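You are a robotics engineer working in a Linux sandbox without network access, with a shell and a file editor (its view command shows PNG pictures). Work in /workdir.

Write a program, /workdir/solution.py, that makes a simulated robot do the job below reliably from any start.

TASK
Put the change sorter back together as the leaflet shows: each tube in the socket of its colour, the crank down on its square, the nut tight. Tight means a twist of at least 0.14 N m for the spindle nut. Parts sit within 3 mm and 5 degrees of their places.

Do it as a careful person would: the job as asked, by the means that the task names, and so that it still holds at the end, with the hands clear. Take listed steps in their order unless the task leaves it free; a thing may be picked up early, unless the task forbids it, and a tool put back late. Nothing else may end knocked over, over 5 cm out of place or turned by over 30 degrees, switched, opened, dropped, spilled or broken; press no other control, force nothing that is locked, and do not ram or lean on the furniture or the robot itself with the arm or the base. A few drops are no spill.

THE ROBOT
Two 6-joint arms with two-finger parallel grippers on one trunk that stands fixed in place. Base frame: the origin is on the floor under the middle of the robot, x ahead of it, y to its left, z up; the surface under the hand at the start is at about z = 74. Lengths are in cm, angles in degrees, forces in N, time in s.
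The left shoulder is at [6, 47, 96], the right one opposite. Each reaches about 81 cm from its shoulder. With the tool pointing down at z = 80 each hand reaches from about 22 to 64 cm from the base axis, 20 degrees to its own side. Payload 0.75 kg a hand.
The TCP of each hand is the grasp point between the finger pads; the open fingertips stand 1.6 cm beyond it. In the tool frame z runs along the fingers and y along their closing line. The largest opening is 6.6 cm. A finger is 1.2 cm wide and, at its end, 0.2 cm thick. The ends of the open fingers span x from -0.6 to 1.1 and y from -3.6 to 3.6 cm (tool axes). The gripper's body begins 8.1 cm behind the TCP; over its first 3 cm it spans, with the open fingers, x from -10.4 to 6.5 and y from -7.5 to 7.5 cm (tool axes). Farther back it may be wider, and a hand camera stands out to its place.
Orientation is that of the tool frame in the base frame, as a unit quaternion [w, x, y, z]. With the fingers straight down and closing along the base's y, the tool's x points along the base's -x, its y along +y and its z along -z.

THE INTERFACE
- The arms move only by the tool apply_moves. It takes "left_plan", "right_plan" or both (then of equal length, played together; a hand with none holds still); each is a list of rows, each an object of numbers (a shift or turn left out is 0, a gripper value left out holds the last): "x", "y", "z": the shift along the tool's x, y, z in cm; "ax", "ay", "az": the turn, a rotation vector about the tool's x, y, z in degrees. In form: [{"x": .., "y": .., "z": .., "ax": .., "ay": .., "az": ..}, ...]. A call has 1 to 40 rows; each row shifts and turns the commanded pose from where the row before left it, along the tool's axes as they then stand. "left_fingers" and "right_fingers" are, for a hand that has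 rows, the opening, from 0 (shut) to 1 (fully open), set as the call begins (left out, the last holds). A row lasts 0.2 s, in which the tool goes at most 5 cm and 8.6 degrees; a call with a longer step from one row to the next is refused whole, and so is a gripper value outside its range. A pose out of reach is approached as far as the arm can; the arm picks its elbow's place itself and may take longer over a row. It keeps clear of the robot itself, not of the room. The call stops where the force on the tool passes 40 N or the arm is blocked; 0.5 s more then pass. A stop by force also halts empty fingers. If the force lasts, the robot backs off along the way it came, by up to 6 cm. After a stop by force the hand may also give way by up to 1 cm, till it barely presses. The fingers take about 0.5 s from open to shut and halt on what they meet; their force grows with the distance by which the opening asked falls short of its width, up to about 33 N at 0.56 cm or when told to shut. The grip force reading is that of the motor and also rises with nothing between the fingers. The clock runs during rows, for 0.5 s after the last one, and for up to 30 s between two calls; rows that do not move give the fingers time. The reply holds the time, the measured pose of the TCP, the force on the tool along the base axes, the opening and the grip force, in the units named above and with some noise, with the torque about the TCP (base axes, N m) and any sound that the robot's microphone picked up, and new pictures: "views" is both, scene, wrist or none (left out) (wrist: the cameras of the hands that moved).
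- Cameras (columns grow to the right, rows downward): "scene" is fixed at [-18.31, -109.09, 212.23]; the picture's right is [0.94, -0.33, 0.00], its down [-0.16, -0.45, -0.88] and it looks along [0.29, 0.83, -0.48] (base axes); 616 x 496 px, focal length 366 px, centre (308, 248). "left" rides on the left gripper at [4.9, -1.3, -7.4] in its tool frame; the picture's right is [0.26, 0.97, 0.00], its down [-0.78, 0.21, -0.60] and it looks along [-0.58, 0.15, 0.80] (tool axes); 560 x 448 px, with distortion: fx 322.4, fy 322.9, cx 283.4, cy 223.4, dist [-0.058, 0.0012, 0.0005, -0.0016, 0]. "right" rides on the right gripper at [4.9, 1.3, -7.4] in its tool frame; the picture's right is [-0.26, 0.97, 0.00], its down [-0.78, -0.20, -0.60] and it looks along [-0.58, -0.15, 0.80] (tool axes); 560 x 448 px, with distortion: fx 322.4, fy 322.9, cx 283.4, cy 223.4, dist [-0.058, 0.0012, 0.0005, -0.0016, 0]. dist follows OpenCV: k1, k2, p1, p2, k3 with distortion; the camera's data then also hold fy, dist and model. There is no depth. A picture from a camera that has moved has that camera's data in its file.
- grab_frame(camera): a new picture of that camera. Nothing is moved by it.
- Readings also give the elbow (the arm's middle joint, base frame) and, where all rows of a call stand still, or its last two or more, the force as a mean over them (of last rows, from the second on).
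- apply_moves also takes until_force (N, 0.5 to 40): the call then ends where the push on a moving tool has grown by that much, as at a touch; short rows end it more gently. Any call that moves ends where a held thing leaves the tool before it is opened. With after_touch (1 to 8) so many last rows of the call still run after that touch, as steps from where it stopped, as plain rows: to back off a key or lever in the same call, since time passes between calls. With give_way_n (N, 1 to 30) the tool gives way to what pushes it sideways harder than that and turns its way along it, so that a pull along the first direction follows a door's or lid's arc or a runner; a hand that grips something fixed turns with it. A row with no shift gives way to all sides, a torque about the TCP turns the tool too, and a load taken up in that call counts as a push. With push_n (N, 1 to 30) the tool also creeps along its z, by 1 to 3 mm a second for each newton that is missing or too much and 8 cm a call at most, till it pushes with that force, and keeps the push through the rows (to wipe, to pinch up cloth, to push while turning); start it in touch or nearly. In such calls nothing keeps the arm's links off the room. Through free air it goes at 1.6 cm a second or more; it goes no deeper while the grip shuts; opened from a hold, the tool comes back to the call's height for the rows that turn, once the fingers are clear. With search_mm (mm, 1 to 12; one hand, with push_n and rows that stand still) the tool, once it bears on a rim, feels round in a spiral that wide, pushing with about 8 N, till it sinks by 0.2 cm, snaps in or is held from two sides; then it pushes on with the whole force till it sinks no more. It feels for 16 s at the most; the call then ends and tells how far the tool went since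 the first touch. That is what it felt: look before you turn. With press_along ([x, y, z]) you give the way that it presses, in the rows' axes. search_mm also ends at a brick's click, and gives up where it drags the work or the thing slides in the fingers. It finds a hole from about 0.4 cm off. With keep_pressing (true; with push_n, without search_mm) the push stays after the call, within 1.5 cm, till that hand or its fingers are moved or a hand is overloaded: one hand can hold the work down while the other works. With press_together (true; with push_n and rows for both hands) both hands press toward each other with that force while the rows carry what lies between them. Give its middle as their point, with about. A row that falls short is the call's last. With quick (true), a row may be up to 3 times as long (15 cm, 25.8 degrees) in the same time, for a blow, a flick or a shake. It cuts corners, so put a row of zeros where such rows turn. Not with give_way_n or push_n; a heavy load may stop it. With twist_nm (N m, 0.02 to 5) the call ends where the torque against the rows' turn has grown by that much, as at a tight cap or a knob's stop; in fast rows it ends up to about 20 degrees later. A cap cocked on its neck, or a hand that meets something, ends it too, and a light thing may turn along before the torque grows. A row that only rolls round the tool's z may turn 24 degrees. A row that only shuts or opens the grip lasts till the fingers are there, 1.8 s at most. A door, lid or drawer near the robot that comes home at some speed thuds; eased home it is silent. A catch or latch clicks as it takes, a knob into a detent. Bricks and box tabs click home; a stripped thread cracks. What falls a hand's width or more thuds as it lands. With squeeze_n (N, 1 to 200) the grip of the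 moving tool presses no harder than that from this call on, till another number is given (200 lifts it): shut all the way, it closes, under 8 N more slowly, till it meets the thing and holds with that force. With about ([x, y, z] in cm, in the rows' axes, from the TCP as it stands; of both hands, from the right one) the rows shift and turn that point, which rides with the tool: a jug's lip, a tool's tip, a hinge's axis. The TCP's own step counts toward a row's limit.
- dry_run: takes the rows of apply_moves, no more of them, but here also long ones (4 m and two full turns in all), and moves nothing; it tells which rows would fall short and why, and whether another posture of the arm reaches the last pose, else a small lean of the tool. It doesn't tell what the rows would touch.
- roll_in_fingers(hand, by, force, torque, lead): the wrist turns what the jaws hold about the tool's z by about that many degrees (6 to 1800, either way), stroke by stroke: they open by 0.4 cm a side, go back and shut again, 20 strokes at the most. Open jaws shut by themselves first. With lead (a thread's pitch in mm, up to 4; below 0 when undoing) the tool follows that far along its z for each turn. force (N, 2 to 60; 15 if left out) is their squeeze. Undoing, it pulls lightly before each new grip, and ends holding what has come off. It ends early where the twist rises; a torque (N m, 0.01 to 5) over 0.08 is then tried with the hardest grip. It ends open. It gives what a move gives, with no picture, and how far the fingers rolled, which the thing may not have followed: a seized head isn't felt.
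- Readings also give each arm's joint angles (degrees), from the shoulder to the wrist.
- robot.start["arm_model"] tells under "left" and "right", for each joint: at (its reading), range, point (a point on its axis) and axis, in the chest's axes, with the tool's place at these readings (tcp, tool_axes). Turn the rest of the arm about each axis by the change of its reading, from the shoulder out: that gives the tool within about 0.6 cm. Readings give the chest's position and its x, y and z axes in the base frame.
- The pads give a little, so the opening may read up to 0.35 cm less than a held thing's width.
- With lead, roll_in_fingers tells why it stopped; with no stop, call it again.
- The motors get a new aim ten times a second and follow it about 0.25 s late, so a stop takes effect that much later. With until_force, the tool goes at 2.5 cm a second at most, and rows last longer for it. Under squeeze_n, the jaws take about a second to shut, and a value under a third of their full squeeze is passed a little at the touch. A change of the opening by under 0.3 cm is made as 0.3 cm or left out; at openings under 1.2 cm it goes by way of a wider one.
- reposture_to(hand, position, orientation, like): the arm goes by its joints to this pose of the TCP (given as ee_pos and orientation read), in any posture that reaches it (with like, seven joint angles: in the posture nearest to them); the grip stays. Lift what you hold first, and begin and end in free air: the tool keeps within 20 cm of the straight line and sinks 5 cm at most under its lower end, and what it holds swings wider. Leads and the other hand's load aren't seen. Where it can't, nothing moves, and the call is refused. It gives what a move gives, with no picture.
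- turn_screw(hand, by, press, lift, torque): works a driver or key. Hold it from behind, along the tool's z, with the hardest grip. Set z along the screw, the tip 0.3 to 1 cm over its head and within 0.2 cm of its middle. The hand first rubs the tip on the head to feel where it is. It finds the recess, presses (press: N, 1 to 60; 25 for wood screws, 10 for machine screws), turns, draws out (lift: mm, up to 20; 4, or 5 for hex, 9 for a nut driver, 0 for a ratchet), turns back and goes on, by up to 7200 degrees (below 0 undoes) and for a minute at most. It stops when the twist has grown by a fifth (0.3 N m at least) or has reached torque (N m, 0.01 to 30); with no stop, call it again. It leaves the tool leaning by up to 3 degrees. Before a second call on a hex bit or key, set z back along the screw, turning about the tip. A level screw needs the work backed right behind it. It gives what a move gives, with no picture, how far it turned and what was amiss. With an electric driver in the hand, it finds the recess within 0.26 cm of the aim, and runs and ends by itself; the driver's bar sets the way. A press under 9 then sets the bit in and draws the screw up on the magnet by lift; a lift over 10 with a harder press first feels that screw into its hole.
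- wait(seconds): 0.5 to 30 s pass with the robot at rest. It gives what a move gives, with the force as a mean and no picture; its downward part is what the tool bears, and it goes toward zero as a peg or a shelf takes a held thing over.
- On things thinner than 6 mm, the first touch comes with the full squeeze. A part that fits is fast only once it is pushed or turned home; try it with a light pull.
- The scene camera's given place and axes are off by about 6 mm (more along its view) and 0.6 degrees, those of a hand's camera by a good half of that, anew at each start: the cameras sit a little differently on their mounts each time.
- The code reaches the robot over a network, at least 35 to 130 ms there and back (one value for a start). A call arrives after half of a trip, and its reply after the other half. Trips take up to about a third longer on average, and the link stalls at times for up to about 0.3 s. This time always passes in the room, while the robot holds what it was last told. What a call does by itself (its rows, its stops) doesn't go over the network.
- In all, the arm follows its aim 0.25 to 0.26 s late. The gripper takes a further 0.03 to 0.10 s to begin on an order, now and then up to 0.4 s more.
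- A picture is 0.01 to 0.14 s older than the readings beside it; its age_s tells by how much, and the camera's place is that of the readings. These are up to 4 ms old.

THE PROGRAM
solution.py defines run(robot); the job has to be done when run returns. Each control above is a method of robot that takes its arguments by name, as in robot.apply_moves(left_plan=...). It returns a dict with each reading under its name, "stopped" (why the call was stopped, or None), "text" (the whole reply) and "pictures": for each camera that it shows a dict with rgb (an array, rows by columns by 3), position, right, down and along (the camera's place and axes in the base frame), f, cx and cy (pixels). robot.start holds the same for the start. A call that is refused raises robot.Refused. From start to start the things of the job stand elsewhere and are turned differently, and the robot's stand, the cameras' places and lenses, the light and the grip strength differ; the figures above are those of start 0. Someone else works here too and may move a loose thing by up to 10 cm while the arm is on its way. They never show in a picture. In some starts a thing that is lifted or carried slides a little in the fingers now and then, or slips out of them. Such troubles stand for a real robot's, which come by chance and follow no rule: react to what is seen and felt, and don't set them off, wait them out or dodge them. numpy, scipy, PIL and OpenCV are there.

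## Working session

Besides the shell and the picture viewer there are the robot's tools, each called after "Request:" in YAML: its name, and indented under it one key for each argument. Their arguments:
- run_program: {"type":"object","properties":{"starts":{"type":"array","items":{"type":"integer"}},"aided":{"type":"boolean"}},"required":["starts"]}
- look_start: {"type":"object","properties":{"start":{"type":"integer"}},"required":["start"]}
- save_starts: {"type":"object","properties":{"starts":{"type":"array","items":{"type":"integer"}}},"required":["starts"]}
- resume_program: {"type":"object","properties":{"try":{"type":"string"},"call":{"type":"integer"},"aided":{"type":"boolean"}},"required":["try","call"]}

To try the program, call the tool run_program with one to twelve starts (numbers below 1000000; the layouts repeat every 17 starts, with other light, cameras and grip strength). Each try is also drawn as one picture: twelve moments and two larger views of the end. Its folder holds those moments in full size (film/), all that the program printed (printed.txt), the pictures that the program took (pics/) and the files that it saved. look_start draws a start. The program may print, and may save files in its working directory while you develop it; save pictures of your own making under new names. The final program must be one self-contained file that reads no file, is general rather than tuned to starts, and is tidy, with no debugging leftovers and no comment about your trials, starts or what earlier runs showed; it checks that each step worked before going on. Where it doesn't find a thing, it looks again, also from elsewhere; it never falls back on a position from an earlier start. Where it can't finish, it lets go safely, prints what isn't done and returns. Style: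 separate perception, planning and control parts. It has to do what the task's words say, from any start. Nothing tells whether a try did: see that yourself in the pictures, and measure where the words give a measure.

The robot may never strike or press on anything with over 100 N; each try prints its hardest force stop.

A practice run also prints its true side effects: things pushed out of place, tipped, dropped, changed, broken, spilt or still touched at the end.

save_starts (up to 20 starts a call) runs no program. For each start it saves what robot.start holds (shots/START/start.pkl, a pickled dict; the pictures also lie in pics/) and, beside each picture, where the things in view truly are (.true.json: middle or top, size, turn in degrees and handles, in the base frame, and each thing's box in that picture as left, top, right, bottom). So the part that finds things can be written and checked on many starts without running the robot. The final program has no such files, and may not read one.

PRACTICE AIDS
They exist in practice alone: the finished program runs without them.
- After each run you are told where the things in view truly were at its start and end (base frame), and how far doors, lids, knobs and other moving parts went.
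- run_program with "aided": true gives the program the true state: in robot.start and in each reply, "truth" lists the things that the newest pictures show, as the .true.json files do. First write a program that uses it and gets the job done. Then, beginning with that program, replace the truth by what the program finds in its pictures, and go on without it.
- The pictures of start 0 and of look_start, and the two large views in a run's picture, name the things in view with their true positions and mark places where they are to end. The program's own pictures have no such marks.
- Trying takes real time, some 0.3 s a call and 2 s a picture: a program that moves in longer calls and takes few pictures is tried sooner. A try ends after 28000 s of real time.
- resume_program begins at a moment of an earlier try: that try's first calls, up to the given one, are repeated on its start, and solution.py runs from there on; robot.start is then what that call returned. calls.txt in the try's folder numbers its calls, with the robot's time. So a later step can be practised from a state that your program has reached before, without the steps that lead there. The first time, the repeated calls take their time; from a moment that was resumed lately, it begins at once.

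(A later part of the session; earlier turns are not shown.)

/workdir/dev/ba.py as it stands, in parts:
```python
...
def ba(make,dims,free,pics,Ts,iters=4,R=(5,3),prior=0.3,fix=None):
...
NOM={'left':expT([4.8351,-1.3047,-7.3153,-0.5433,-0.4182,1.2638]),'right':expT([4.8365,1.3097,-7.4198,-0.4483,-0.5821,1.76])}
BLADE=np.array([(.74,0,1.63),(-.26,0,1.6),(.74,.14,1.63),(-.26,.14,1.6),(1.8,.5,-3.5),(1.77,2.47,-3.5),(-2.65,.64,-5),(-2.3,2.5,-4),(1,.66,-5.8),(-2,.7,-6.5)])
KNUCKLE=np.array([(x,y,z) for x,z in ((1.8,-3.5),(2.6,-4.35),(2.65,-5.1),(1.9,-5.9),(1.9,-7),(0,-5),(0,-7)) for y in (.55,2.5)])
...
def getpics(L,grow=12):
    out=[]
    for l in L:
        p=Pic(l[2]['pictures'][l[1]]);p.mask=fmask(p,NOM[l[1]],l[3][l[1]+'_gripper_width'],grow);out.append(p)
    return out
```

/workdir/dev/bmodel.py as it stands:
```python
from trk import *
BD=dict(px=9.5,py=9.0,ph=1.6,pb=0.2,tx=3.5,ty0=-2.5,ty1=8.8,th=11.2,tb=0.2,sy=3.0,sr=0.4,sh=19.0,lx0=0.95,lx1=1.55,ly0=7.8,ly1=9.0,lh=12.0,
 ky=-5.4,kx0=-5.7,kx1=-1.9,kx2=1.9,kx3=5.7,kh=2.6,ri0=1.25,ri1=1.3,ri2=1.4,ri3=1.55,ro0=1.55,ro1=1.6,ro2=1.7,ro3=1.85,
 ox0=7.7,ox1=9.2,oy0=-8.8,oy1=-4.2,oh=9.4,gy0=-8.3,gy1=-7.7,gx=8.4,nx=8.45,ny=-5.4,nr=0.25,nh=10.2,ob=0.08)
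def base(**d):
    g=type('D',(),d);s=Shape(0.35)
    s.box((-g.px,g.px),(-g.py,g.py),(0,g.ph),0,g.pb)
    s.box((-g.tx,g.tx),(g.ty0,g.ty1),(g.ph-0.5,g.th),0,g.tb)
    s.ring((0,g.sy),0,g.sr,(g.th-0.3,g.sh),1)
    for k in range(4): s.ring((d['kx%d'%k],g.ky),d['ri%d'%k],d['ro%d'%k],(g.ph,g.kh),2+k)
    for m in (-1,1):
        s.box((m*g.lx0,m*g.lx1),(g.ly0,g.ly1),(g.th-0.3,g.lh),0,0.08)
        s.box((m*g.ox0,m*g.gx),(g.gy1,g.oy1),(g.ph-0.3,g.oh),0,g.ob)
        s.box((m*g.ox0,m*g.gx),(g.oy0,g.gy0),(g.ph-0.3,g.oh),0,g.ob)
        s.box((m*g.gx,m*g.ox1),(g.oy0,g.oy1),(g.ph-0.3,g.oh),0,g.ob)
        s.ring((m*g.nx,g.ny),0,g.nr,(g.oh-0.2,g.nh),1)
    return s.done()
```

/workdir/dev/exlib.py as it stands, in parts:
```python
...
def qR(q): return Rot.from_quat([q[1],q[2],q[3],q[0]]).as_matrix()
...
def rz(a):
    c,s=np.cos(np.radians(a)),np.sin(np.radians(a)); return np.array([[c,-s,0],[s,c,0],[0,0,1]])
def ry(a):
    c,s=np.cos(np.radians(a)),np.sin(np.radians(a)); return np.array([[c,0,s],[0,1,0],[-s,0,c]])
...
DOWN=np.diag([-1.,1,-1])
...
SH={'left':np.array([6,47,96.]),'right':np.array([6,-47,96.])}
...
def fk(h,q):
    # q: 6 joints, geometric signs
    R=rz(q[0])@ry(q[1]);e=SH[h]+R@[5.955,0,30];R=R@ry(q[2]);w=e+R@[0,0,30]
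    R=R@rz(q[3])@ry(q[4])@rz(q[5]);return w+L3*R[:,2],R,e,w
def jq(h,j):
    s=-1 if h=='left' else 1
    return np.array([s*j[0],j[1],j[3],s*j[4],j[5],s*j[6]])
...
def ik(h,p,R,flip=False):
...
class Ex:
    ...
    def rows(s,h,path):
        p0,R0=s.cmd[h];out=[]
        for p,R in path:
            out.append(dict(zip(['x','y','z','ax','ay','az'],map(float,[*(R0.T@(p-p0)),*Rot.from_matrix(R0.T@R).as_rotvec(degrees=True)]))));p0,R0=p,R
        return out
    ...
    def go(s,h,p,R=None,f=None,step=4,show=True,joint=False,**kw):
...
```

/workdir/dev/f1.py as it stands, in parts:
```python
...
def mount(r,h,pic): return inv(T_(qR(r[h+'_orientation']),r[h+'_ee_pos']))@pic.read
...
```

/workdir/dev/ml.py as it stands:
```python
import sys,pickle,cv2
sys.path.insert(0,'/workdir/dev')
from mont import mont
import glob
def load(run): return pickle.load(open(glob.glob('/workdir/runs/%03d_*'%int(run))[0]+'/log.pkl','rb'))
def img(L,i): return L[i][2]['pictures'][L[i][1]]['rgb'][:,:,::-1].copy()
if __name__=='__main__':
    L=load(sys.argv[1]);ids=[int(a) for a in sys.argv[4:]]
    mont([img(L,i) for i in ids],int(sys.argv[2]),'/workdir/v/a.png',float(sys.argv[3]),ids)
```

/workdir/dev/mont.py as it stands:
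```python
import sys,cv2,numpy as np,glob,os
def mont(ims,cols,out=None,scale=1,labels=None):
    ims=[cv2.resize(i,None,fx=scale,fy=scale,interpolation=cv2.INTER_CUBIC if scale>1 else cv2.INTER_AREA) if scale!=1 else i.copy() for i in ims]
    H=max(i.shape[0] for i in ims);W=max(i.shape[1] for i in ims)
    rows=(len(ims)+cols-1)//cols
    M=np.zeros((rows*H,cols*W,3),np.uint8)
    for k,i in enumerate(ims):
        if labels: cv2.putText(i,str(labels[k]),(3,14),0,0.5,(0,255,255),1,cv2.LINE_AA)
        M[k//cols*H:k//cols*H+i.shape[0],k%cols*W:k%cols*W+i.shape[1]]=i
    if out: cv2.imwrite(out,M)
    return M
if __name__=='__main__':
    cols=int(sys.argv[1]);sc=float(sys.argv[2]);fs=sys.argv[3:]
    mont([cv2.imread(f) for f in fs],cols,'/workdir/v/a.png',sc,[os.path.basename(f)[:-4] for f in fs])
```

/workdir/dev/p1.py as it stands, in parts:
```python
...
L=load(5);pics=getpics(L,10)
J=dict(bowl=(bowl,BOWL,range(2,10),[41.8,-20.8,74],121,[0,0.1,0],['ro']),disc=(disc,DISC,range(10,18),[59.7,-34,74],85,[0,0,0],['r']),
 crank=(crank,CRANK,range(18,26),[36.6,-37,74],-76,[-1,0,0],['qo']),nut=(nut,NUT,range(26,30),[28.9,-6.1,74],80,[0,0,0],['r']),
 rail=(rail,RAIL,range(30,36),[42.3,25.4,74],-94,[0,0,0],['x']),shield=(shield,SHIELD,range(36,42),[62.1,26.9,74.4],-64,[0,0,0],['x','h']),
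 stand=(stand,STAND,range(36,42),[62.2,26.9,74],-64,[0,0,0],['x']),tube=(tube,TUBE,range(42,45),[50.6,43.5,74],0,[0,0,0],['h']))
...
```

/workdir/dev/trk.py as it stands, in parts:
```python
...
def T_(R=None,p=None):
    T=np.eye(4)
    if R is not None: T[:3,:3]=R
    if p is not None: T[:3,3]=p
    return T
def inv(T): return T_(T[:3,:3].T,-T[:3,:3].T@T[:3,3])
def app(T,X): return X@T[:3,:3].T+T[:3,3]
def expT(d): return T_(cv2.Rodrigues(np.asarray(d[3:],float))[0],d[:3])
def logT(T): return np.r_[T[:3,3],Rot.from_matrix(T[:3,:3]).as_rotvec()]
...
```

View /workdir/v/a.png

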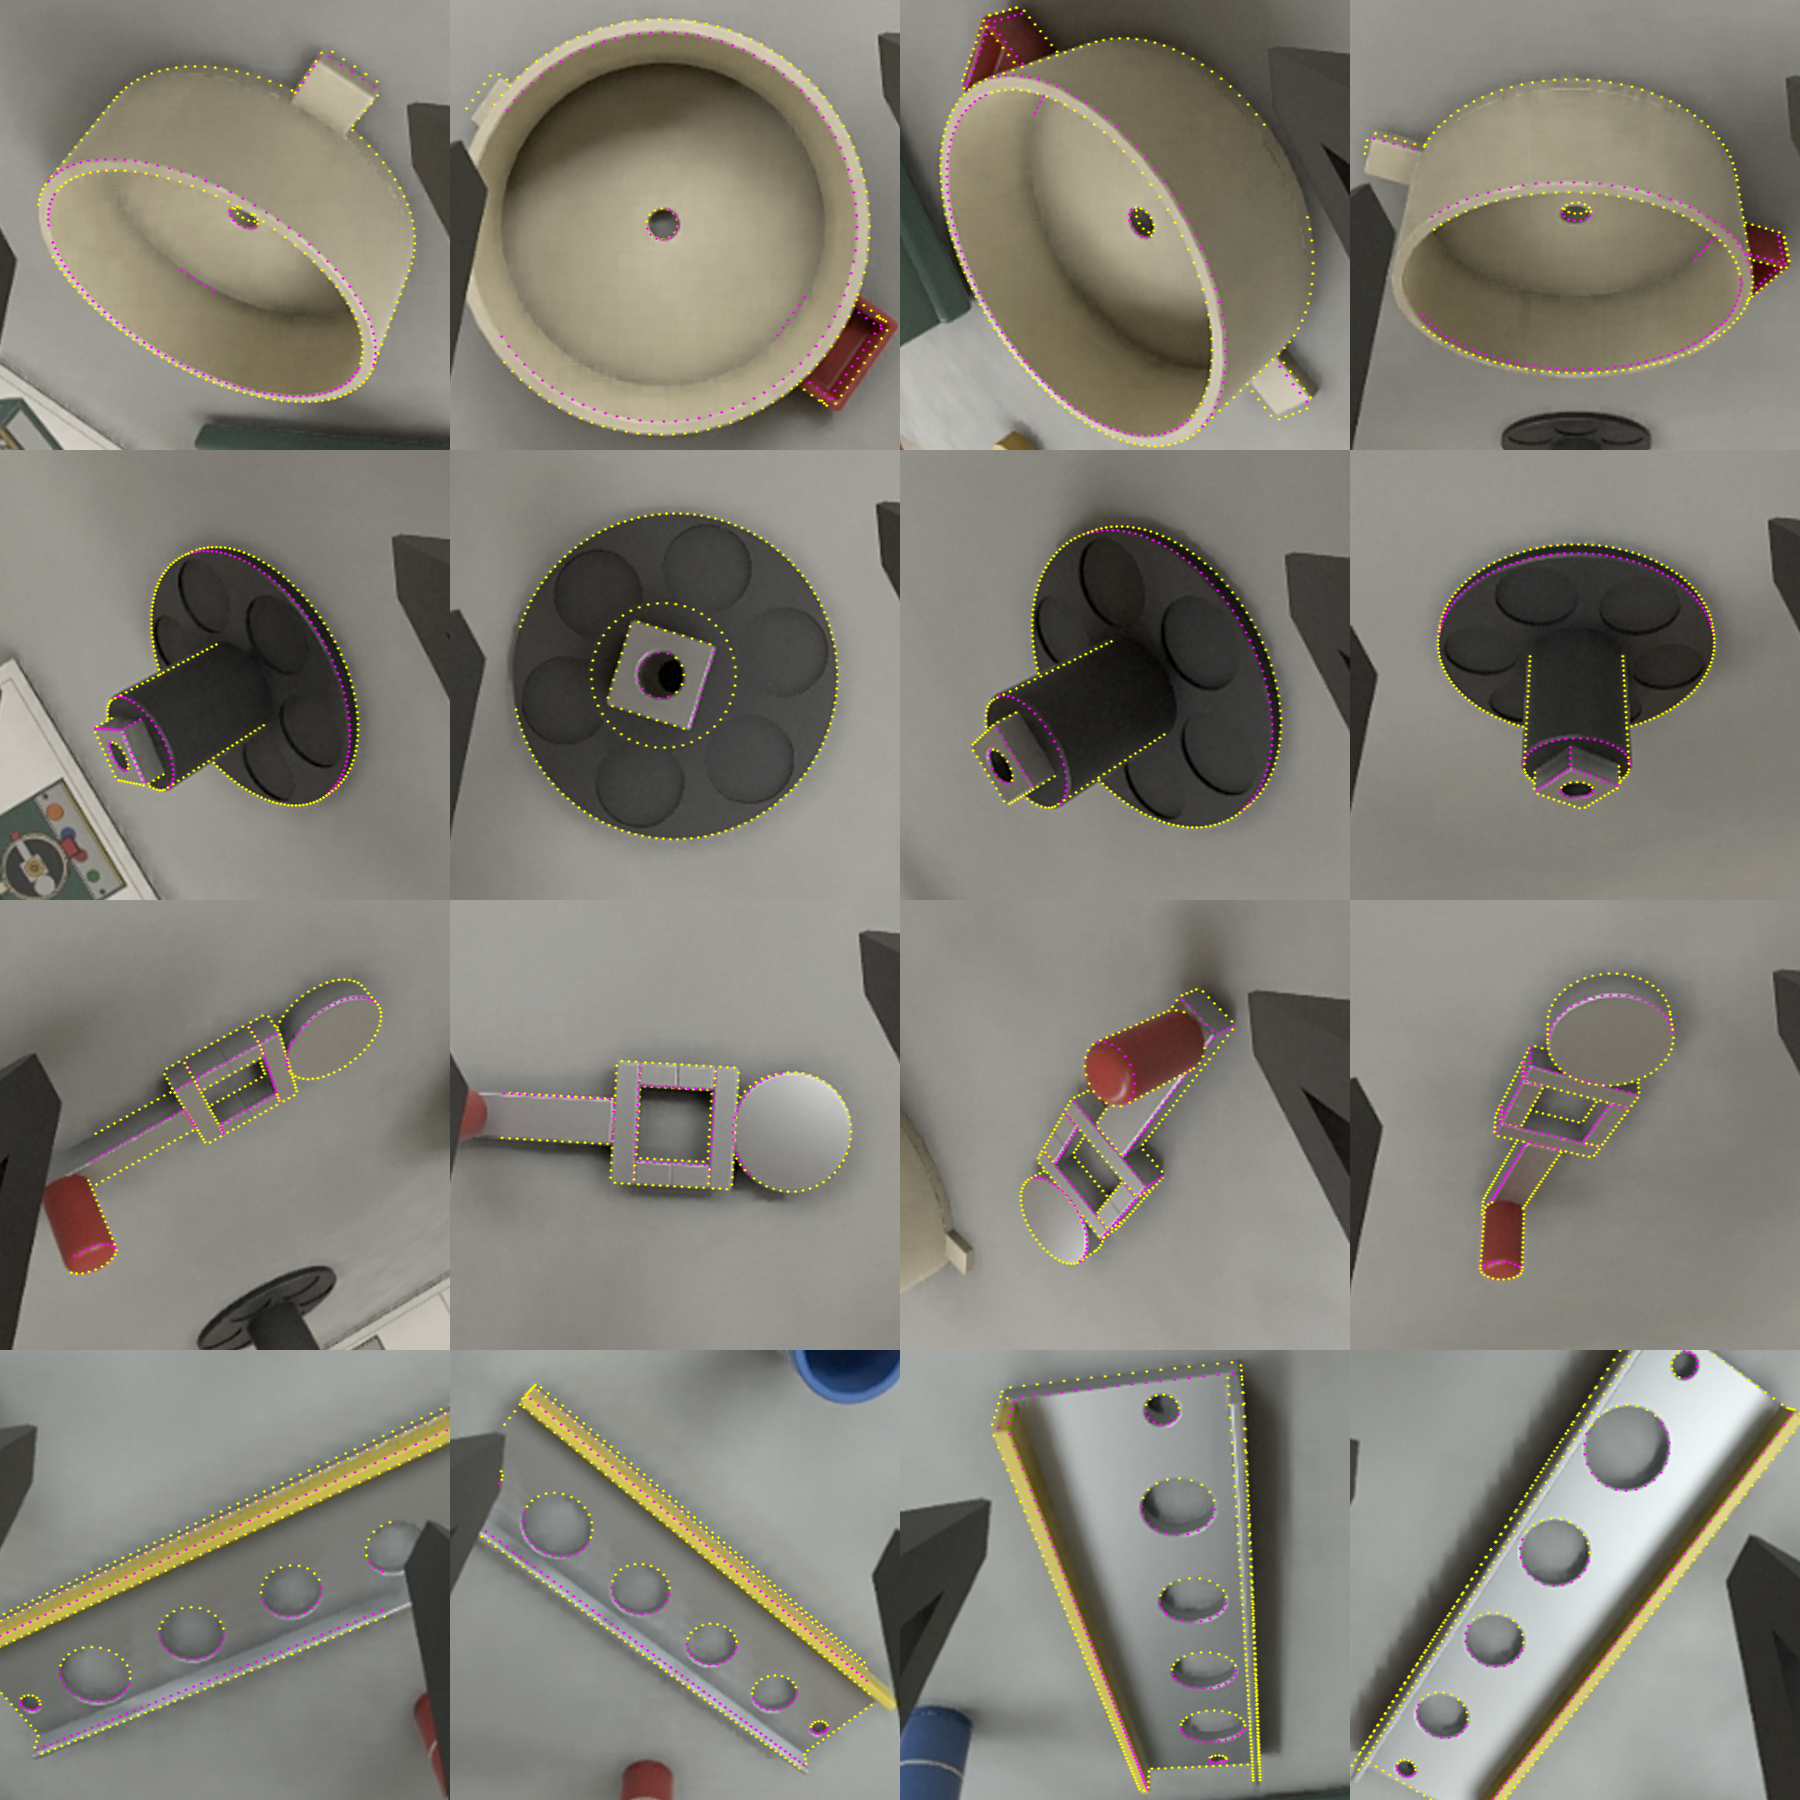

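```bash
cd /workdir; sed -i 's/^BOWL=.*/BOWL=dict(ro=5.25,ri=4.92,h=3.8,fl=0.4,hr=0.48,tw=0.8,ty=6.5,th=0.4,sw=1.5,sy=-7.5,sh=1.5,sz=0.0,swall=0.3,sy1=-5.0)/; s/^RAIL=.*/RAIL=dict(x=9.1,y=2.55,fl=0.55,h=1.6,wy=2.25,wb=2.25,bh=1.6,px=8.4,py=0.85,pr=0.38,c0=-5.6,c1=-2.0,c2=1.7,c3=5.6,r0=0.93,r1=0.98,r2=1.1,r3=1.25,yz=0.55)/' dev/pmodel.py
sed -i "s/\[0,0.1,0\],\['ro'\]/[0,0.5,0],['ro','h','sz']/; s/-94,\[0,0,0\],\['x'\]/-94,[0,0,0],['x','h']/" dev/p1.py
export OMP_NUM_THREADS=1 OPENBLAS_NUM_THREADS=1; time python3 dev/p1.py bowl rail shield stand nut tube; python3 -c "
import cv2;a=cv2.imread('v/a.png');import numpy as np
cv2.imwrite('v/a.png',np.vstack([a[:1800],np.hstack([a[1800:2250,:900],a[2250:,:900]])])[::1,::1]);b=cv2.imread('v/a.png');cv2.imwrite('v/a.png',cv2.resize(b,None,fx=.85,fy=.85,interpolation=cv2.INTER_AREA))"
```

```text
bowl
9 score 0.765 max step 0.0
ri=4.915, fl=0.437, hr=0.476, tw=0.792, ty=6.621, th=0.454, sw=1.533, sy=-7.430, sh=1.338, swall=0.272, sy1=-4.998
sd [0.01 0.02 0.01 0.01 0.02 0.03 0.01 0.01 0.03 0.01 0.1 ]
[0.71 0.8  0.84 0.72 0.79 0.68 0.77 0.82]

rail
9 score 0.8 max step 0.0
y=2.578, fl=0.478, wy=2.206, wb=2.286, bh=1.290, px=8.418, py=0.822, pr=0.371, c0=-5.608, c1=-2.007, c2=1.691, c3=5.588, r0=0.930, r1=0.986, r2=1.093, r3=1.244, yz=0.454
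sd [0.01 0.02 0.01 0.01 0.03 0.01 0.01 0.01 0.02 0.02 0.02 0.02 0.01 0.01 0.01 0.01 0.03]
[0.76 0.86 0.73 0.78 0.83 0.83]

shield
9 score 0.545 max step 0.001
t=0.198, z=6.966, gt=0.199, gx=8.201
sd [0.01 0.03 0.01 0.03]
[0.38 0.43 0.92 0.57 0.37 0.59]

stand
9 score 0.608 max step 0.002
y=2.969, t=0.319, bx0=4.714, bx1=6.268, by0=0.275, by1=1.034, h=2.131
sd [0.01 0.03 0.02 0.01 0.01 0.01 0.04]
[0.53 0.58 0.69 0.59 0.65 0.6 ]

nut
9 score 0.766 max step 0.004
h=1.178, br=0.453, b=0.032
sd [0.04 0.01 0.04]
[0.78 0.78 0.75 0.75]

tube
9 score 0.785 max step 0.002
r=1.480, ri=1.258, b=0.058
sd [0.01 0.02 0.04]
[0.74 0.74 0.87]

real	0m23.687s
user	0m23.167s
sys	0m0.298s
```

View /workdir/v/a.png

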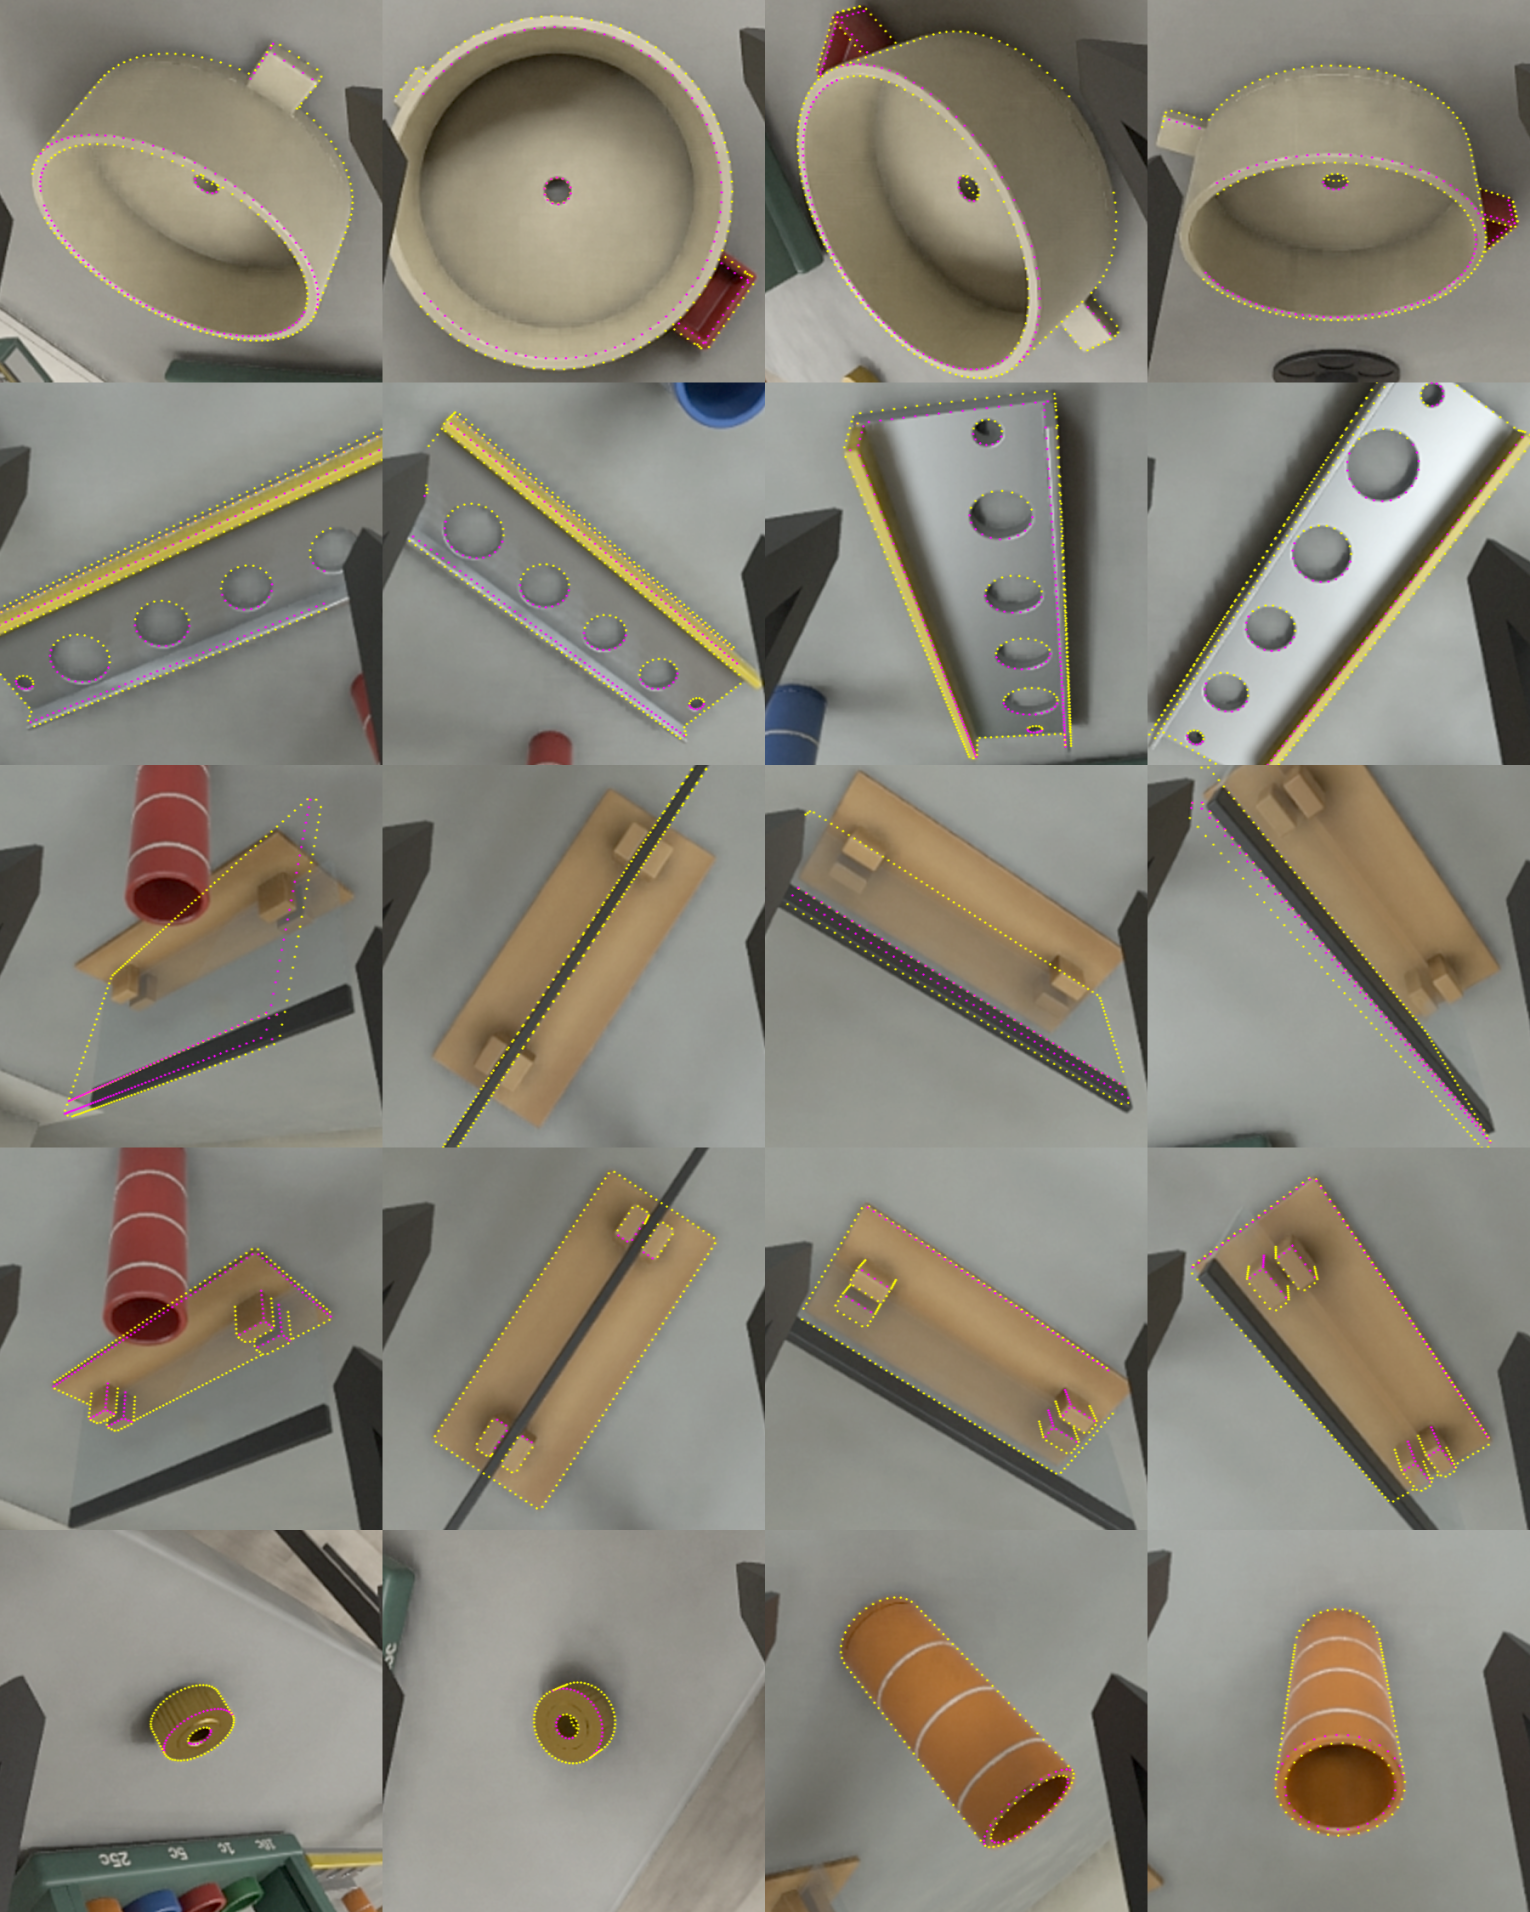

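```bash
cd /workdir
cat > dev/k1.py <<'EOF'
import sys;sys.path.insert(0,'dev')
from ml import *;from exlib import *;from ba import *;from bmodel import *
from scipy.optimize import least_squares
L=load(4);pics=getpics(L);D,Ts,_=pickle.load(open('dev/base_fit2.pkl','rb'))
W=T_(rz(-173),[40.4,-5.1,74])
def frames(h,q):
    R0=rz(q[0]);R1=R0@ry(q[1]);e=SH[h]+R1@[5.955,0,30];R2=R1@ry(q[2]);w=e+R2@[0,0,30];R3=R2@rz(q[3]);R4=R3@ry(q[4]);R5=R4@rz(q[5])
    ax=[R0[:,2],R1[:,1],R2[:,1],R3[:,2],R4[:,1],R5[:,2]];pt=[SH[h],SH[h],e,w,w,w]
    ms=[(0.8,1,SH[h]+R1@[2,0,21]),(0.32,2,e+R2@[0,0,10]),(0.41,3,e+R2@[0,0,25]),(0.12,4,w+R4@[0,0,4]),(0.7,5,w+R5@[-1.5,0,9])]
    tq=np.array([sum(np.cross((c-pt[j])/100,[0,0,-9.81*m])@ax[j] for m,k,c in ms if k>=j) for j in range(6)])
    return T_(R5,w+L3*R5[:,2]),tq
np.set_printoptions(precision=2,suppress=True,linewidth=200)
for h in ('left','right'):
    ids=[i for i,l in enumerate(L) if l[1]==h]
    Mr=np.mean([logT(inv(T_(qR(L[i][3][h+'_orientation']),L[i][3][h+'_ee_pos']))@pics[i].read) for i in ids],0);Mr=expT(Mr)
    tool=[pics[i].read@inv(Mr) for i in ids];Q=[ik(h,t[:3,3],t[:3,:3]) for t in tool];true=[W@inv(Ts[i]) for i in ids]
    print(h,'joint diff',np.abs([jq(h,L[i][3][h+'_joint angles'])-q for i,q in zip(ids,Q)]).max(0))
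    E=np.array([np.r_[t[:3,3]-pics[i].read[:3,3],np.degrees(logT(t@inv(pics[i].read))[3:])] for i,t in zip(ids,true)]);print('raw',E.mean(0),E.std(0))
    def res(x,mode):
        o=[]
        for q,t in zip(Q,true):
            tq=frames(h,q)[1];qq=q+x[:6]
            if mode>0: qq=qq+x[15:21]*tq
            if mode>1: qq=qq+x[21:27]*np.tanh(tq/0.05)
            Tc=frames(h,qq)[0]@Mr@expT(x[6:12]);tt=T_(None,[x[12],x[13],0])@W@T_(rz(x[14]))@inv(W)@t
            d=logT(inv(Tc)@tt);c=inv(Tc)@tt;pb=(inv(t)@W)[:3,3];o.append(np.r_[(app(c,pb)-pb)/0.1,np.degrees(d[3:])/0.2])
        return np.r_[np.concatenate(o),x[:6]/3,x[6:9]/.2,x[9:12]/.006,x[12:14]/.05,x[14]/.3,x[15:21]/[1,1,1,3,3,3],x[21:27]/1]
    for mode in (0,1,2):
        r=least_squares(res,np.zeros(27),args=(mode,));R=r.fun[:6*len(ids)].reshape(-1,6)*[.1,.1,.1,.2,.2,.2];x=r.x
        print(mode,'rms',R.std(0),'off',x[:6],'mnt',x[6:9],np.degrees(x[9:12]),'base',x[12:15],'cmp',x[15:21],'play',x[21:27])
    for q,rr in zip(Q,R): print(q.round(0),frames(h,q)[1],rr)
EOF
export OMP_NUM_THREADS=1 OPENBLAS_NUM_THREADS=1; python3 dev/k1.py
```

```text
left joint diff [0.15 0.3  0.58 0.12 0.43 0.16]
raw [ 0.73  0.51 -0.15 -0.51  1.89  0.25] [0.22 0.45 0.19 0.39 0.27 0.37]
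0 rms [0.04 0.06 0.08 0.14 0.18 0.11] off [ 1.   -0.05 -0.06 -1.79  0.78  0.16] mnt [0.25 0.3  0.4 ] [-0.03 -0.17 -0.21] base [-0.01 -0.01  0.56] cmp [0. 0. 0. 0. 0. 0.] play [0. 0. 0. 0. 0. 0.]
1 rms [0.05 0.05 0.07 0.14 0.17 0.12] off [ 1.    0.04  1.   -1.79  0.79  0.19] mnt [0.26 0.29 0.44] [-0.03 -0.17 -0.21] base [-0.01 -0.01  0.54] cmp [-0.   -0.01 -0.28  0.15  0.23  0.56] play [0. 0. 0. 0. 0. 0.]
2 rms [0.04 0.05 0.07 0.14 0.17 0.12] off [ 1.    0.03  0.91 -1.8   0.8   0.19] mnt [0.26 0.28 0.44] [-0.03 -0.17 -0.21] base [-0.01 -0.01  0.54] cmp [-0.   -0.01 -0.29  0.08  0.3   0.44] play [ 0.    0.    0.1   0.02 -0.01  0.01]
[-35.  49.  30. -14.  99.  97.] [0.   9.07 3.66 0.25 0.   0.01] [-0.05 -0.06  0.09 -0.17 -0.18 -0.01]
[-53.  44.  35.  13.  88. 109.] [ 0.    8.88  3.78 -0.06  0.11  0.01] [-0.   -0.03  0.04 -0.1  -0.08 -0.06]
[-40.  20.  82. -11.  70.  68.] [0.   6.91 3.79 0.21 0.12 0.01] [-0.07 -0.08  0.04 -0.16 -0.09  0.06]
[-58.  41.  39.  19.  97.  76.] [ 0.    8.62  3.74 -0.11  0.07  0.01] [ 0.02 -0.04 -0.    0.19 -0.03 -0.1 ]
[-55.   9.  97.  -1.  61.  21.] [0.   5.88 3.82 0.05 0.24 0.01] [-0.03 -0.04  0.   -0.21 -0.07  0.01]
[-64.  46.  30.  23. 108.  52.] [ 0.    8.84  3.63 -0.18  0.02  0.02] [ 0.06  0.05 -0.02  0.04  0.1  -0.1 ]
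[-70.  16.  88.  10.  67. -28.] [ 0.    6.56  3.83 -0.14  0.19  0.01] [ 0.01  0.07 -0.01 -0.06 -0.04 -0.05]
[-54.  42.  37. -19. 100. -39.] [ 0.    8.69  3.75  0.16  0.09 -0.03] [ 0.02 -0.    0.04 -0.04 -0.06 -0.04]
[-78.  39.  50.  13.  89. -63.] [ 0.    8.57  3.8  -0.24  0.07  0.01] [-0.04  0.11 -0.02  0.11 -0.06 -0.04]
[-59.  42.  38. -15.  89. -71.] [ 0.    8.77  3.83  0.08  0.16 -0.03] [ 0.02 -0.01  0.01  0.22 -0.04 -0.02]
[ -89.   56.   27.   51.   80. -168.] [ 0.    9.54  3.77 -0.53  0.09 -0.08] [-0.1  -0.05 -0.1  -0.16 -0.   -0.11]
[ -66.   42.   42.    2.   71. -125.] [ 0.    8.89  3.95 -0.11  0.24 -0.04] [-0.    0.01  0.02  0.1   0.06  0.01]
[ -48.   47.   34.  -31.   81. -103.] [ 0.    9.1   3.87  0.25  0.18 -0.02] [ 0.01  0.06  0.13  0.09 -0.13  0.02]
[-58.  44.  39.  13.  87.  72.] [ 0.    8.93  3.85 -0.06  0.15  0.02] [ 0.04 -0.03 -0.    0.07  0.   -0.03]
[-55.  43.  44.  15. 104.  62.] [ 0.    8.65  3.66 -0.08 -0.06 -0.  ] [ 0.03  0.    0.05 -0.07 -0.   -0.05]
[-57.  43.  38. -14.  89. -37.] [ 0.    8.89  3.88  0.1   0.19 -0.03] [ 0.05  0.05  0.05 -0.1  -0.06  0.01]
[-53.  43.  42. -13. 107. -19.] [ 0.    8.69  3.67  0.11 -0.04 -0.01] [ 0.02  0.01 -0.    0.04 -0.09  0.01]
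[ -70.   48.   34.   19.   69. -137.] [ 0.    9.24  3.94 -0.27  0.24 -0.06] [ 0.07  0.05 -0.22  0.32  0.65  0.45]
[-56.  45.  39. -17.  91. -81.] [ 0.    8.94  3.78  0.09  0.06 -0.01] [ 0.02  0.    0.03  0.07 -0.13 -0.01]
right joint diff [0.2  0.62 1.12 0.14 0.51 0.46]
raw [ 0.7  -0.86 -0.36 -2.25  2.52  3.69] [0.15 0.19 0.22 1.19 1.06 0.73]
0 rms [0.09 0.09 0.08 0.16 0.09 0.09] off [-1.17  0.95 -0.66  0.48  3.65 -3.97] mnt [ 0.09 -0.12  0.05] [-0.46  0.05 -0.06] base [-0.16 -0.16 -0.76] cmp [0. 0. 0. 0. 0. 0.] play [0. 0. 0. 0. 0. 0.]
1 rms [0.07 0.05 0.06 0.15 0.11 0.1 ] off [-1.17  2.15  0.17  0.48  3.83 -3.96] mnt [ 0.09 -0.1  -0.  ] [-0.5   0.03 -0.07] base [-0.09 -0.07 -0.76] cmp [ 0.   -0.1  -0.38 -0.44  0.46  0.35] play [0. 0. 0. 0. 0. 0.]
2 rms [0.07 0.05 0.06 0.15 0.11 0.1 ] off [-1.17  1.93  0.14  0.48  3.83 -3.97] mnt [ 0.09 -0.1  -0.  ] [-0.5   0.03 -0.07] base [-0.09 -0.07 -0.76] cmp [-0.   -0.1  -0.38 -0.38  0.63  0.02] play [-0.    0.21  0.02 -0.01 -0.02  0.07]
[  25.   32.   61.   13.   89. -110.] [ 0.    7.89  3.68 -0.25 -0.05 -0.01] [-0.08  0.08  0.12 -0.    0.13  0.12]
[ 45.  37.  44. -11. 101. -92.] [ 0.    8.27  3.66  0.03 -0.04  0.01] [-0.05 -0.01 -0.03 -0.2   0.1   0.11]
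[ 29.   9.  97.  13.  68. -81.] [ 0.    5.71  3.67 -0.23  0.07 -0.  ] [ 0.01  0.09  0.1   0.01  0.02 -0.15]
[ 47.  30.  57.  -8. 102. -59.] [ 0.    7.72  3.68  0.01 -0.05  0.01] [-0.04 -0.   -0.07  0.31 -0.18 -0.07]
[ 44.  -5. 114.   4.  58. -33.] [ 0.    4.29  3.75 -0.09  0.22 -0.01] [ 0.    0.03 -0.03 -0.11  0.02  0.08]
[ 49.  27.  62.  -2. 102. -26.] [ 0.    7.49  3.69 -0.02 -0.04  0.01] [-0.   -0.02 -0.08 -0.05 -0.04 -0.06]
[ 64.  -1. 110.  -9.  61.  23.] [ 0.    4.7   3.74  0.11  0.2  -0.01] [-0.13 -0.09 -0.03 -0.13  0.25  0.15]
[ 53.  28.  61.   4. 102.   9.] [ 0.    7.52  3.71 -0.03 -0.03  0.  ] [ 0.   -0.02 -0.05  0.12 -0.01 -0.02]
[ 75.  17.  87. -13.  74.  63.] [ 0.    6.53  3.71  0.23  0.07 -0.01] [-0.16 -0.09  0.1   0.13  0.08  0.12]
[ 55.  33.  52.   9. 102.  42.] [ 0.    7.98  3.72 -0.04 -0.    0.  ] [-0.   -0.01 -0.04  0.15 -0.08 -0.05]
[ 75.  47.  35. -13. 102.  87.] [ 0.    8.89  3.65  0.25 -0.03 -0.01] [ 0.11 -0.    0.1  -0.16  0.06 -0.17]
[ 56.  43.  37.  11. 102.  74.] [ 0.    8.69  3.68 -0.03  0.01  0.  ] [ 0.1   0.01 -0.01 -0.18 -0.   -0.09]
[ 39.  43.  40.  35. 101.  70.] [ 0.    8.7   3.69 -0.3   0.01  0.02] [ 0.08  0.05 -0.02 -0.32 -0.19 -0.01]
[ 43.  26.  72.  -1.  84. -61.] [ 0.    7.43  3.72 -0.08  0.02  0.  ] [-0.01 -0.    0.03  0.08 -0.01  0.07]
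[ 55.  49.  31. -15. 110. -62.] [ 0.    8.97  3.61  0.08 -0.06  0.  ] [-0.02 -0.01  0.01  0.14  0.07 -0.01]
[51. 23. 77.  1. 83.  5.] [0.   7.16 3.75 0.   0.07 0.  ] [ 0.05 -0.03  0.01  0.13  0.06  0.16]
[ 52.  43.  41.  17. 105.  28.] [ 0.    8.72  3.7  -0.14 -0.01  0.02] [-0.02  0.04 -0.02  0.01 -0.22 -0.1 ]
[55. 35. 58.  2. 89. 70.] [ 0.    8.15  3.75  0.08  0.02 -0.  ] [ 0.1  -0.01 -0.04  0.03  0.01 -0.01]
[57. 42. 43. 15. 84. 90.] [ 0.    8.8   3.85 -0.07  0.12  0.02] [ 0.1  -0.03 -0.03 -0.07 -0.02 -0.02]
```

```bash
cd /workdir
cat > dev/e5.py <<'EOF'
def run(robot):
    e=Ex(robot);log=[]
    h='right'
    def toq(q,hold=0,**kw):
        p,R=fk(h,q)[:2];e.last=robot.apply_moves(**{h+'_plan':e.rows(h,[(p,R)])+[{}]*hold},**kw);e.cmd[h]=(p,R)
        log.append((q.copy(),e.last))
    for p,R in (([35,-35,90],DOWN),([60,-22,98],rz(30)@ry(-45)@DOWN)):
        e.go(h,p,R,joint=True);q=ik(h,np.array(p,float),R)
        for k in range(3): toq(q)
        for sg,n in ((1,14),(-1,14),(1,8)):
            for k in range(n):
                q=q+sg*np.array([.12,.12,.18,.25,.25,.25]);toq(q)
        for sg in (-1,1,-1,1):
            q=q+sg*np.array([3,1.5,2,3,3,3.]);toq(q);toq(q,5)
    print(e.last['text'])
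    pickle.dump(log,open('log.pkl','wb'))
EOF
cat dev/exlib.py dev/e5.py > solution.py
```

```text
(no output)
```

Request:
run_program:
  starts: [1,3]

```text
start 1: the program crashed; ended at 74 s after 89 calls; force stops 0; side effects: none; picture: runs/007_start1/film.png
truly, at the start (base frame, cm): change sorter base middle [54.0, -0.4, 83.5], turned -6.0 degrees; dime tube middle [38.5, 35.0, 77.7], turned 16.0 degrees; penny tube middle [46.9, 41.6, 77.7], turned 174.0 degrees; nickel tube middle [51.2, 19.9, 77.7], turned -97.0 degrees; quarter tube middle [33.8, 2.6, 77.7], turned -138.0 degrees; front shield middle [69.4, 20.8, 78.2], turned -74.0 degrees; coin rail middle [36.2, 16.2, 74.8], turned -180.0 degrees; hopper bowl middle [52.9, -22.4, 75.9], turned -163.0 degrees; pocket disc middle [51.7, -44.9, 76.7], turned 21.0 degrees; hand crank middle [32.3, -17.6, 75.6], turned -24.0 degrees; spindle nut middle [41.3, -15.3, 74.7], turned 109.0 degrees
truly, at the end (base frame, cm): change sorter base middle [54.0, -0.4, 83.5], turned -6.0 degrees; dime tube middle [38.5, 35.0, 77.7], turned 16.0 degrees; penny tube middle [46.9, 41.6, 77.7], turned 174.0 degrees; nickel tube middle [51.2, 19.9, 77.7], turned -97.0 degrees; quarter tube middle [33.8, 2.6, 77.7], turned -138.0 degrees; front shield middle [69.4, 20.8, 78.2], turned -74.0 degrees; coin rail middle [36.2, 16.2, 74.8], turned -180.0 degrees; hopper bowl middle [52.9, -22.4, 75.9], turned -163.0 degrees; pocket disc middle [51.7, -44.9, 76.7], turned 21.0 degrees; hand crank middle [32.3, -17.6, 75.6], turned -24.0 degrees; spindle nut middle [41.3, -15.3, 74.7], turned 109.0 degrees; leaflet middle [77.6, -24.2, 87.3], turned -96.0 degrees
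right cmd [ 35. -35.  90.] err [-0.35  0.49  0.16] [0.1 0.3 0. ] F [3.8, 2.0, -1.4] None [23.4, -0.1, 0.0, 122.0, 0.3, 58.5, 23.1]
right cmd [ 60. -22.  98.] err [-0.63 -0.35 -0.32] [ 0.2  1.3 -0.2] F [-4.9, -2.0, 0.0] None [23.0, 21.6, 0.0, 87.1, 11.5, 28.0, -14.7]
Traceback (most recent call last):
  File "solution.py", line 112, in run
    q=q+sg*np.array([3,1.5,2,3,3,3.]);toq(q);toq(q,5)
                                      ~~~^^^
  File "solution.py", line 103, in toq
    p,R=fk(h,q)[:2];e.last=robot.apply_moves(**{h+'_plan':e.rows(h,[(p,R)])+[{}]*hold},**kw);e.cmd[h]=(p,R)
                           ~~~~~~~~~~~~~~~~~^^^^^^^^^^^^^^^^^^^^^^^^^^^^^^^^^^^^^^^^^^^^^^^^
Refused: row 1 steps farther than a row can; nothing moved

start 3: the program crashed; ended at 81 s after 89 calls; force stops 0; side effects: none; picture: runs/007_start3/film.png
truly, at the start (base frame, cm): change sorter base middle [52.5, 6.2, 83.5], turned -96.0 degrees; dime tube middle [39.3, 18.9, 77.7], turned 33.0 degrees; penny tube middle [34.3, 28.5, 77.7], turned 148.0 degrees; nickel tube middle [29.4, 38.4, 77.7], turned -18.0 degrees; quarter tube middle [32.7, 4.0, 77.7], turned -27.0 degrees; front shield middle [58.9, 29.8, 78.2], turned -99.0 degrees; coin rail middle [47.0, 34.2, 74.8], turned 89.0 degrees; hopper bowl middle [49.1, -18.2, 75.9], turned -143.0 degrees; pocket disc middle [55.4, -35.3, 76.7], turned 17.0 degrees; hand crank middle [30.8, 16.1, 75.6], turned 111.0 degrees; spindle nut middle [35.9, -22.6, 74.7], turned -17.0 degrees
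truly, at the end (base frame, cm): change sorter base middle [52.5, 6.2, 83.5], turned -96.0 degrees; dime tube middle [39.3, 18.9, 77.7], turned 33.0 degrees; penny tube middle [34.3, 28.5, 77.7], turned 148.0 degrees; nickel tube middle [29.4, 38.4, 77.7], turned -18.0 degrees; quarter tube middle [32.7, 4.0, 77.7], turned -27.0 degrees; front shield middle [58.9, 29.8, 78.2], turned -99.0 degrees; coin rail middle [47.0, 34.2, 74.8], turned 89.0 degrees; hopper bowl middle [49.1, -18.2, 75.9], turned -143.0 degrees; pocket disc middle [55.4, -35.3, 76.7], turned 17.0 degrees; hand crank middle [30.8, 16.1, 75.6], turned 111.0 degrees; spindle nut middle [35.9, -22.6, 74.7], turned -17.0 degrees; leaflet middle [76.1, -11.4, 87.3], turned -94.0 degrees
right cmd [ 35. -35.  90.] err [ 0.08  0.3  -0.11] [ 0.5  0.8 -0.1] F [4.8, 2.3, 0.1] None [22.4, 0.9, 0.0, 121.4, 0.9, 58.3, 22.0]
right cmd [ 60. -22.  98.] err [-0.59  0.13 -0.54] [ 0.5  1.5 -0. ] F [-6.3, -1.4, 0.4] None [23.3, 22.3, 0.0, 86.5, 11.7, 28.2, -14.3]
Traceback (most recent call last):
  File "solution.py", line 112, in run
    q=q+sg*np.array([3,1.5,2,3,3,3.]);toq(q);toq(q,5)
                                      ~~~^^^
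  File "solution.py", line 103, in toq
    p,R=fk(h,q)[:2];e.last=robot.apply_moves(**{h+'_plan':e.rows(h,[(p,R)])+[{}]*hold},**kw);e.cmd[h]=(p,R)
                           ~~~~~~~~~~~~~~~~~^^^^^^^^^^^^^^^^^^^^^^^^^^^^^^^^^^^^^^^^^^^^^^^^
Refused: row 1 steps farther than a row can; nothing moved
```

```bash
cd /workdir; cat > dev/k2.py <<'EOF'
import sys;sys.path.insert(0,'dev')
from ml import *;from exlib import *
h='right'
for run in (7,8):
    L=load(run);q0=None
    for k,(q,r) in enumerate(L):
        p=np.array(r[h+'_ee_pos']);m=ik(h,p,qR(r[h+'_orientation']))
        if run==7 or k%47>36 or k%47 in (16,30): print(k,(q-L[k//47*47][0])[[0,1,3]],m-q,jq(h,r[h+'_joint angles'])-q,p-fk(h,q)[0],r[h+'_force'])
EOF
python3 dev/k2.py
```

```text
Traceback (most recent call last):
  File "/workdir/dev/k2.py", line 5, in <module>
    L=load(run);q0=None
  File "/workdir/dev/ml.py", line 5, in load
    def load(run): return pickle.load(open(glob.glob('/workdir/runs/%03d_*'%int(run))[0]+'/log.pkl','rb'))
                                      ~~~~^^^^^^^^^^^^^^^^^^^^^^^^^^^^^^^^^^^^^^^^^^^^^^^^^^^^^^^^^^^^^^^
FileNotFoundError: [Errno 2] No such file or directory: '/workdir/runs/007_start1/log.pkl'
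```

```bash
cd /workdir; sed -i 's/\[3,1.5,2,3,3,3.\]/[1.5,1.2,1.5,2,2,2.]/' dev/e5.py; cat dev/exlib.py dev/e5.py > solution.py
sed -i "s/for run in (7,8):/for run in (1,3):/; s/L=load(run)/L=pickle.load(open(f'runs\/008_start{run}\/log.pkl','rb'))/; s/run==7 or k%47>36/(run==1 and k%2==0) or k%47>38/" dev/k2.py
```

```text
(no output)
```

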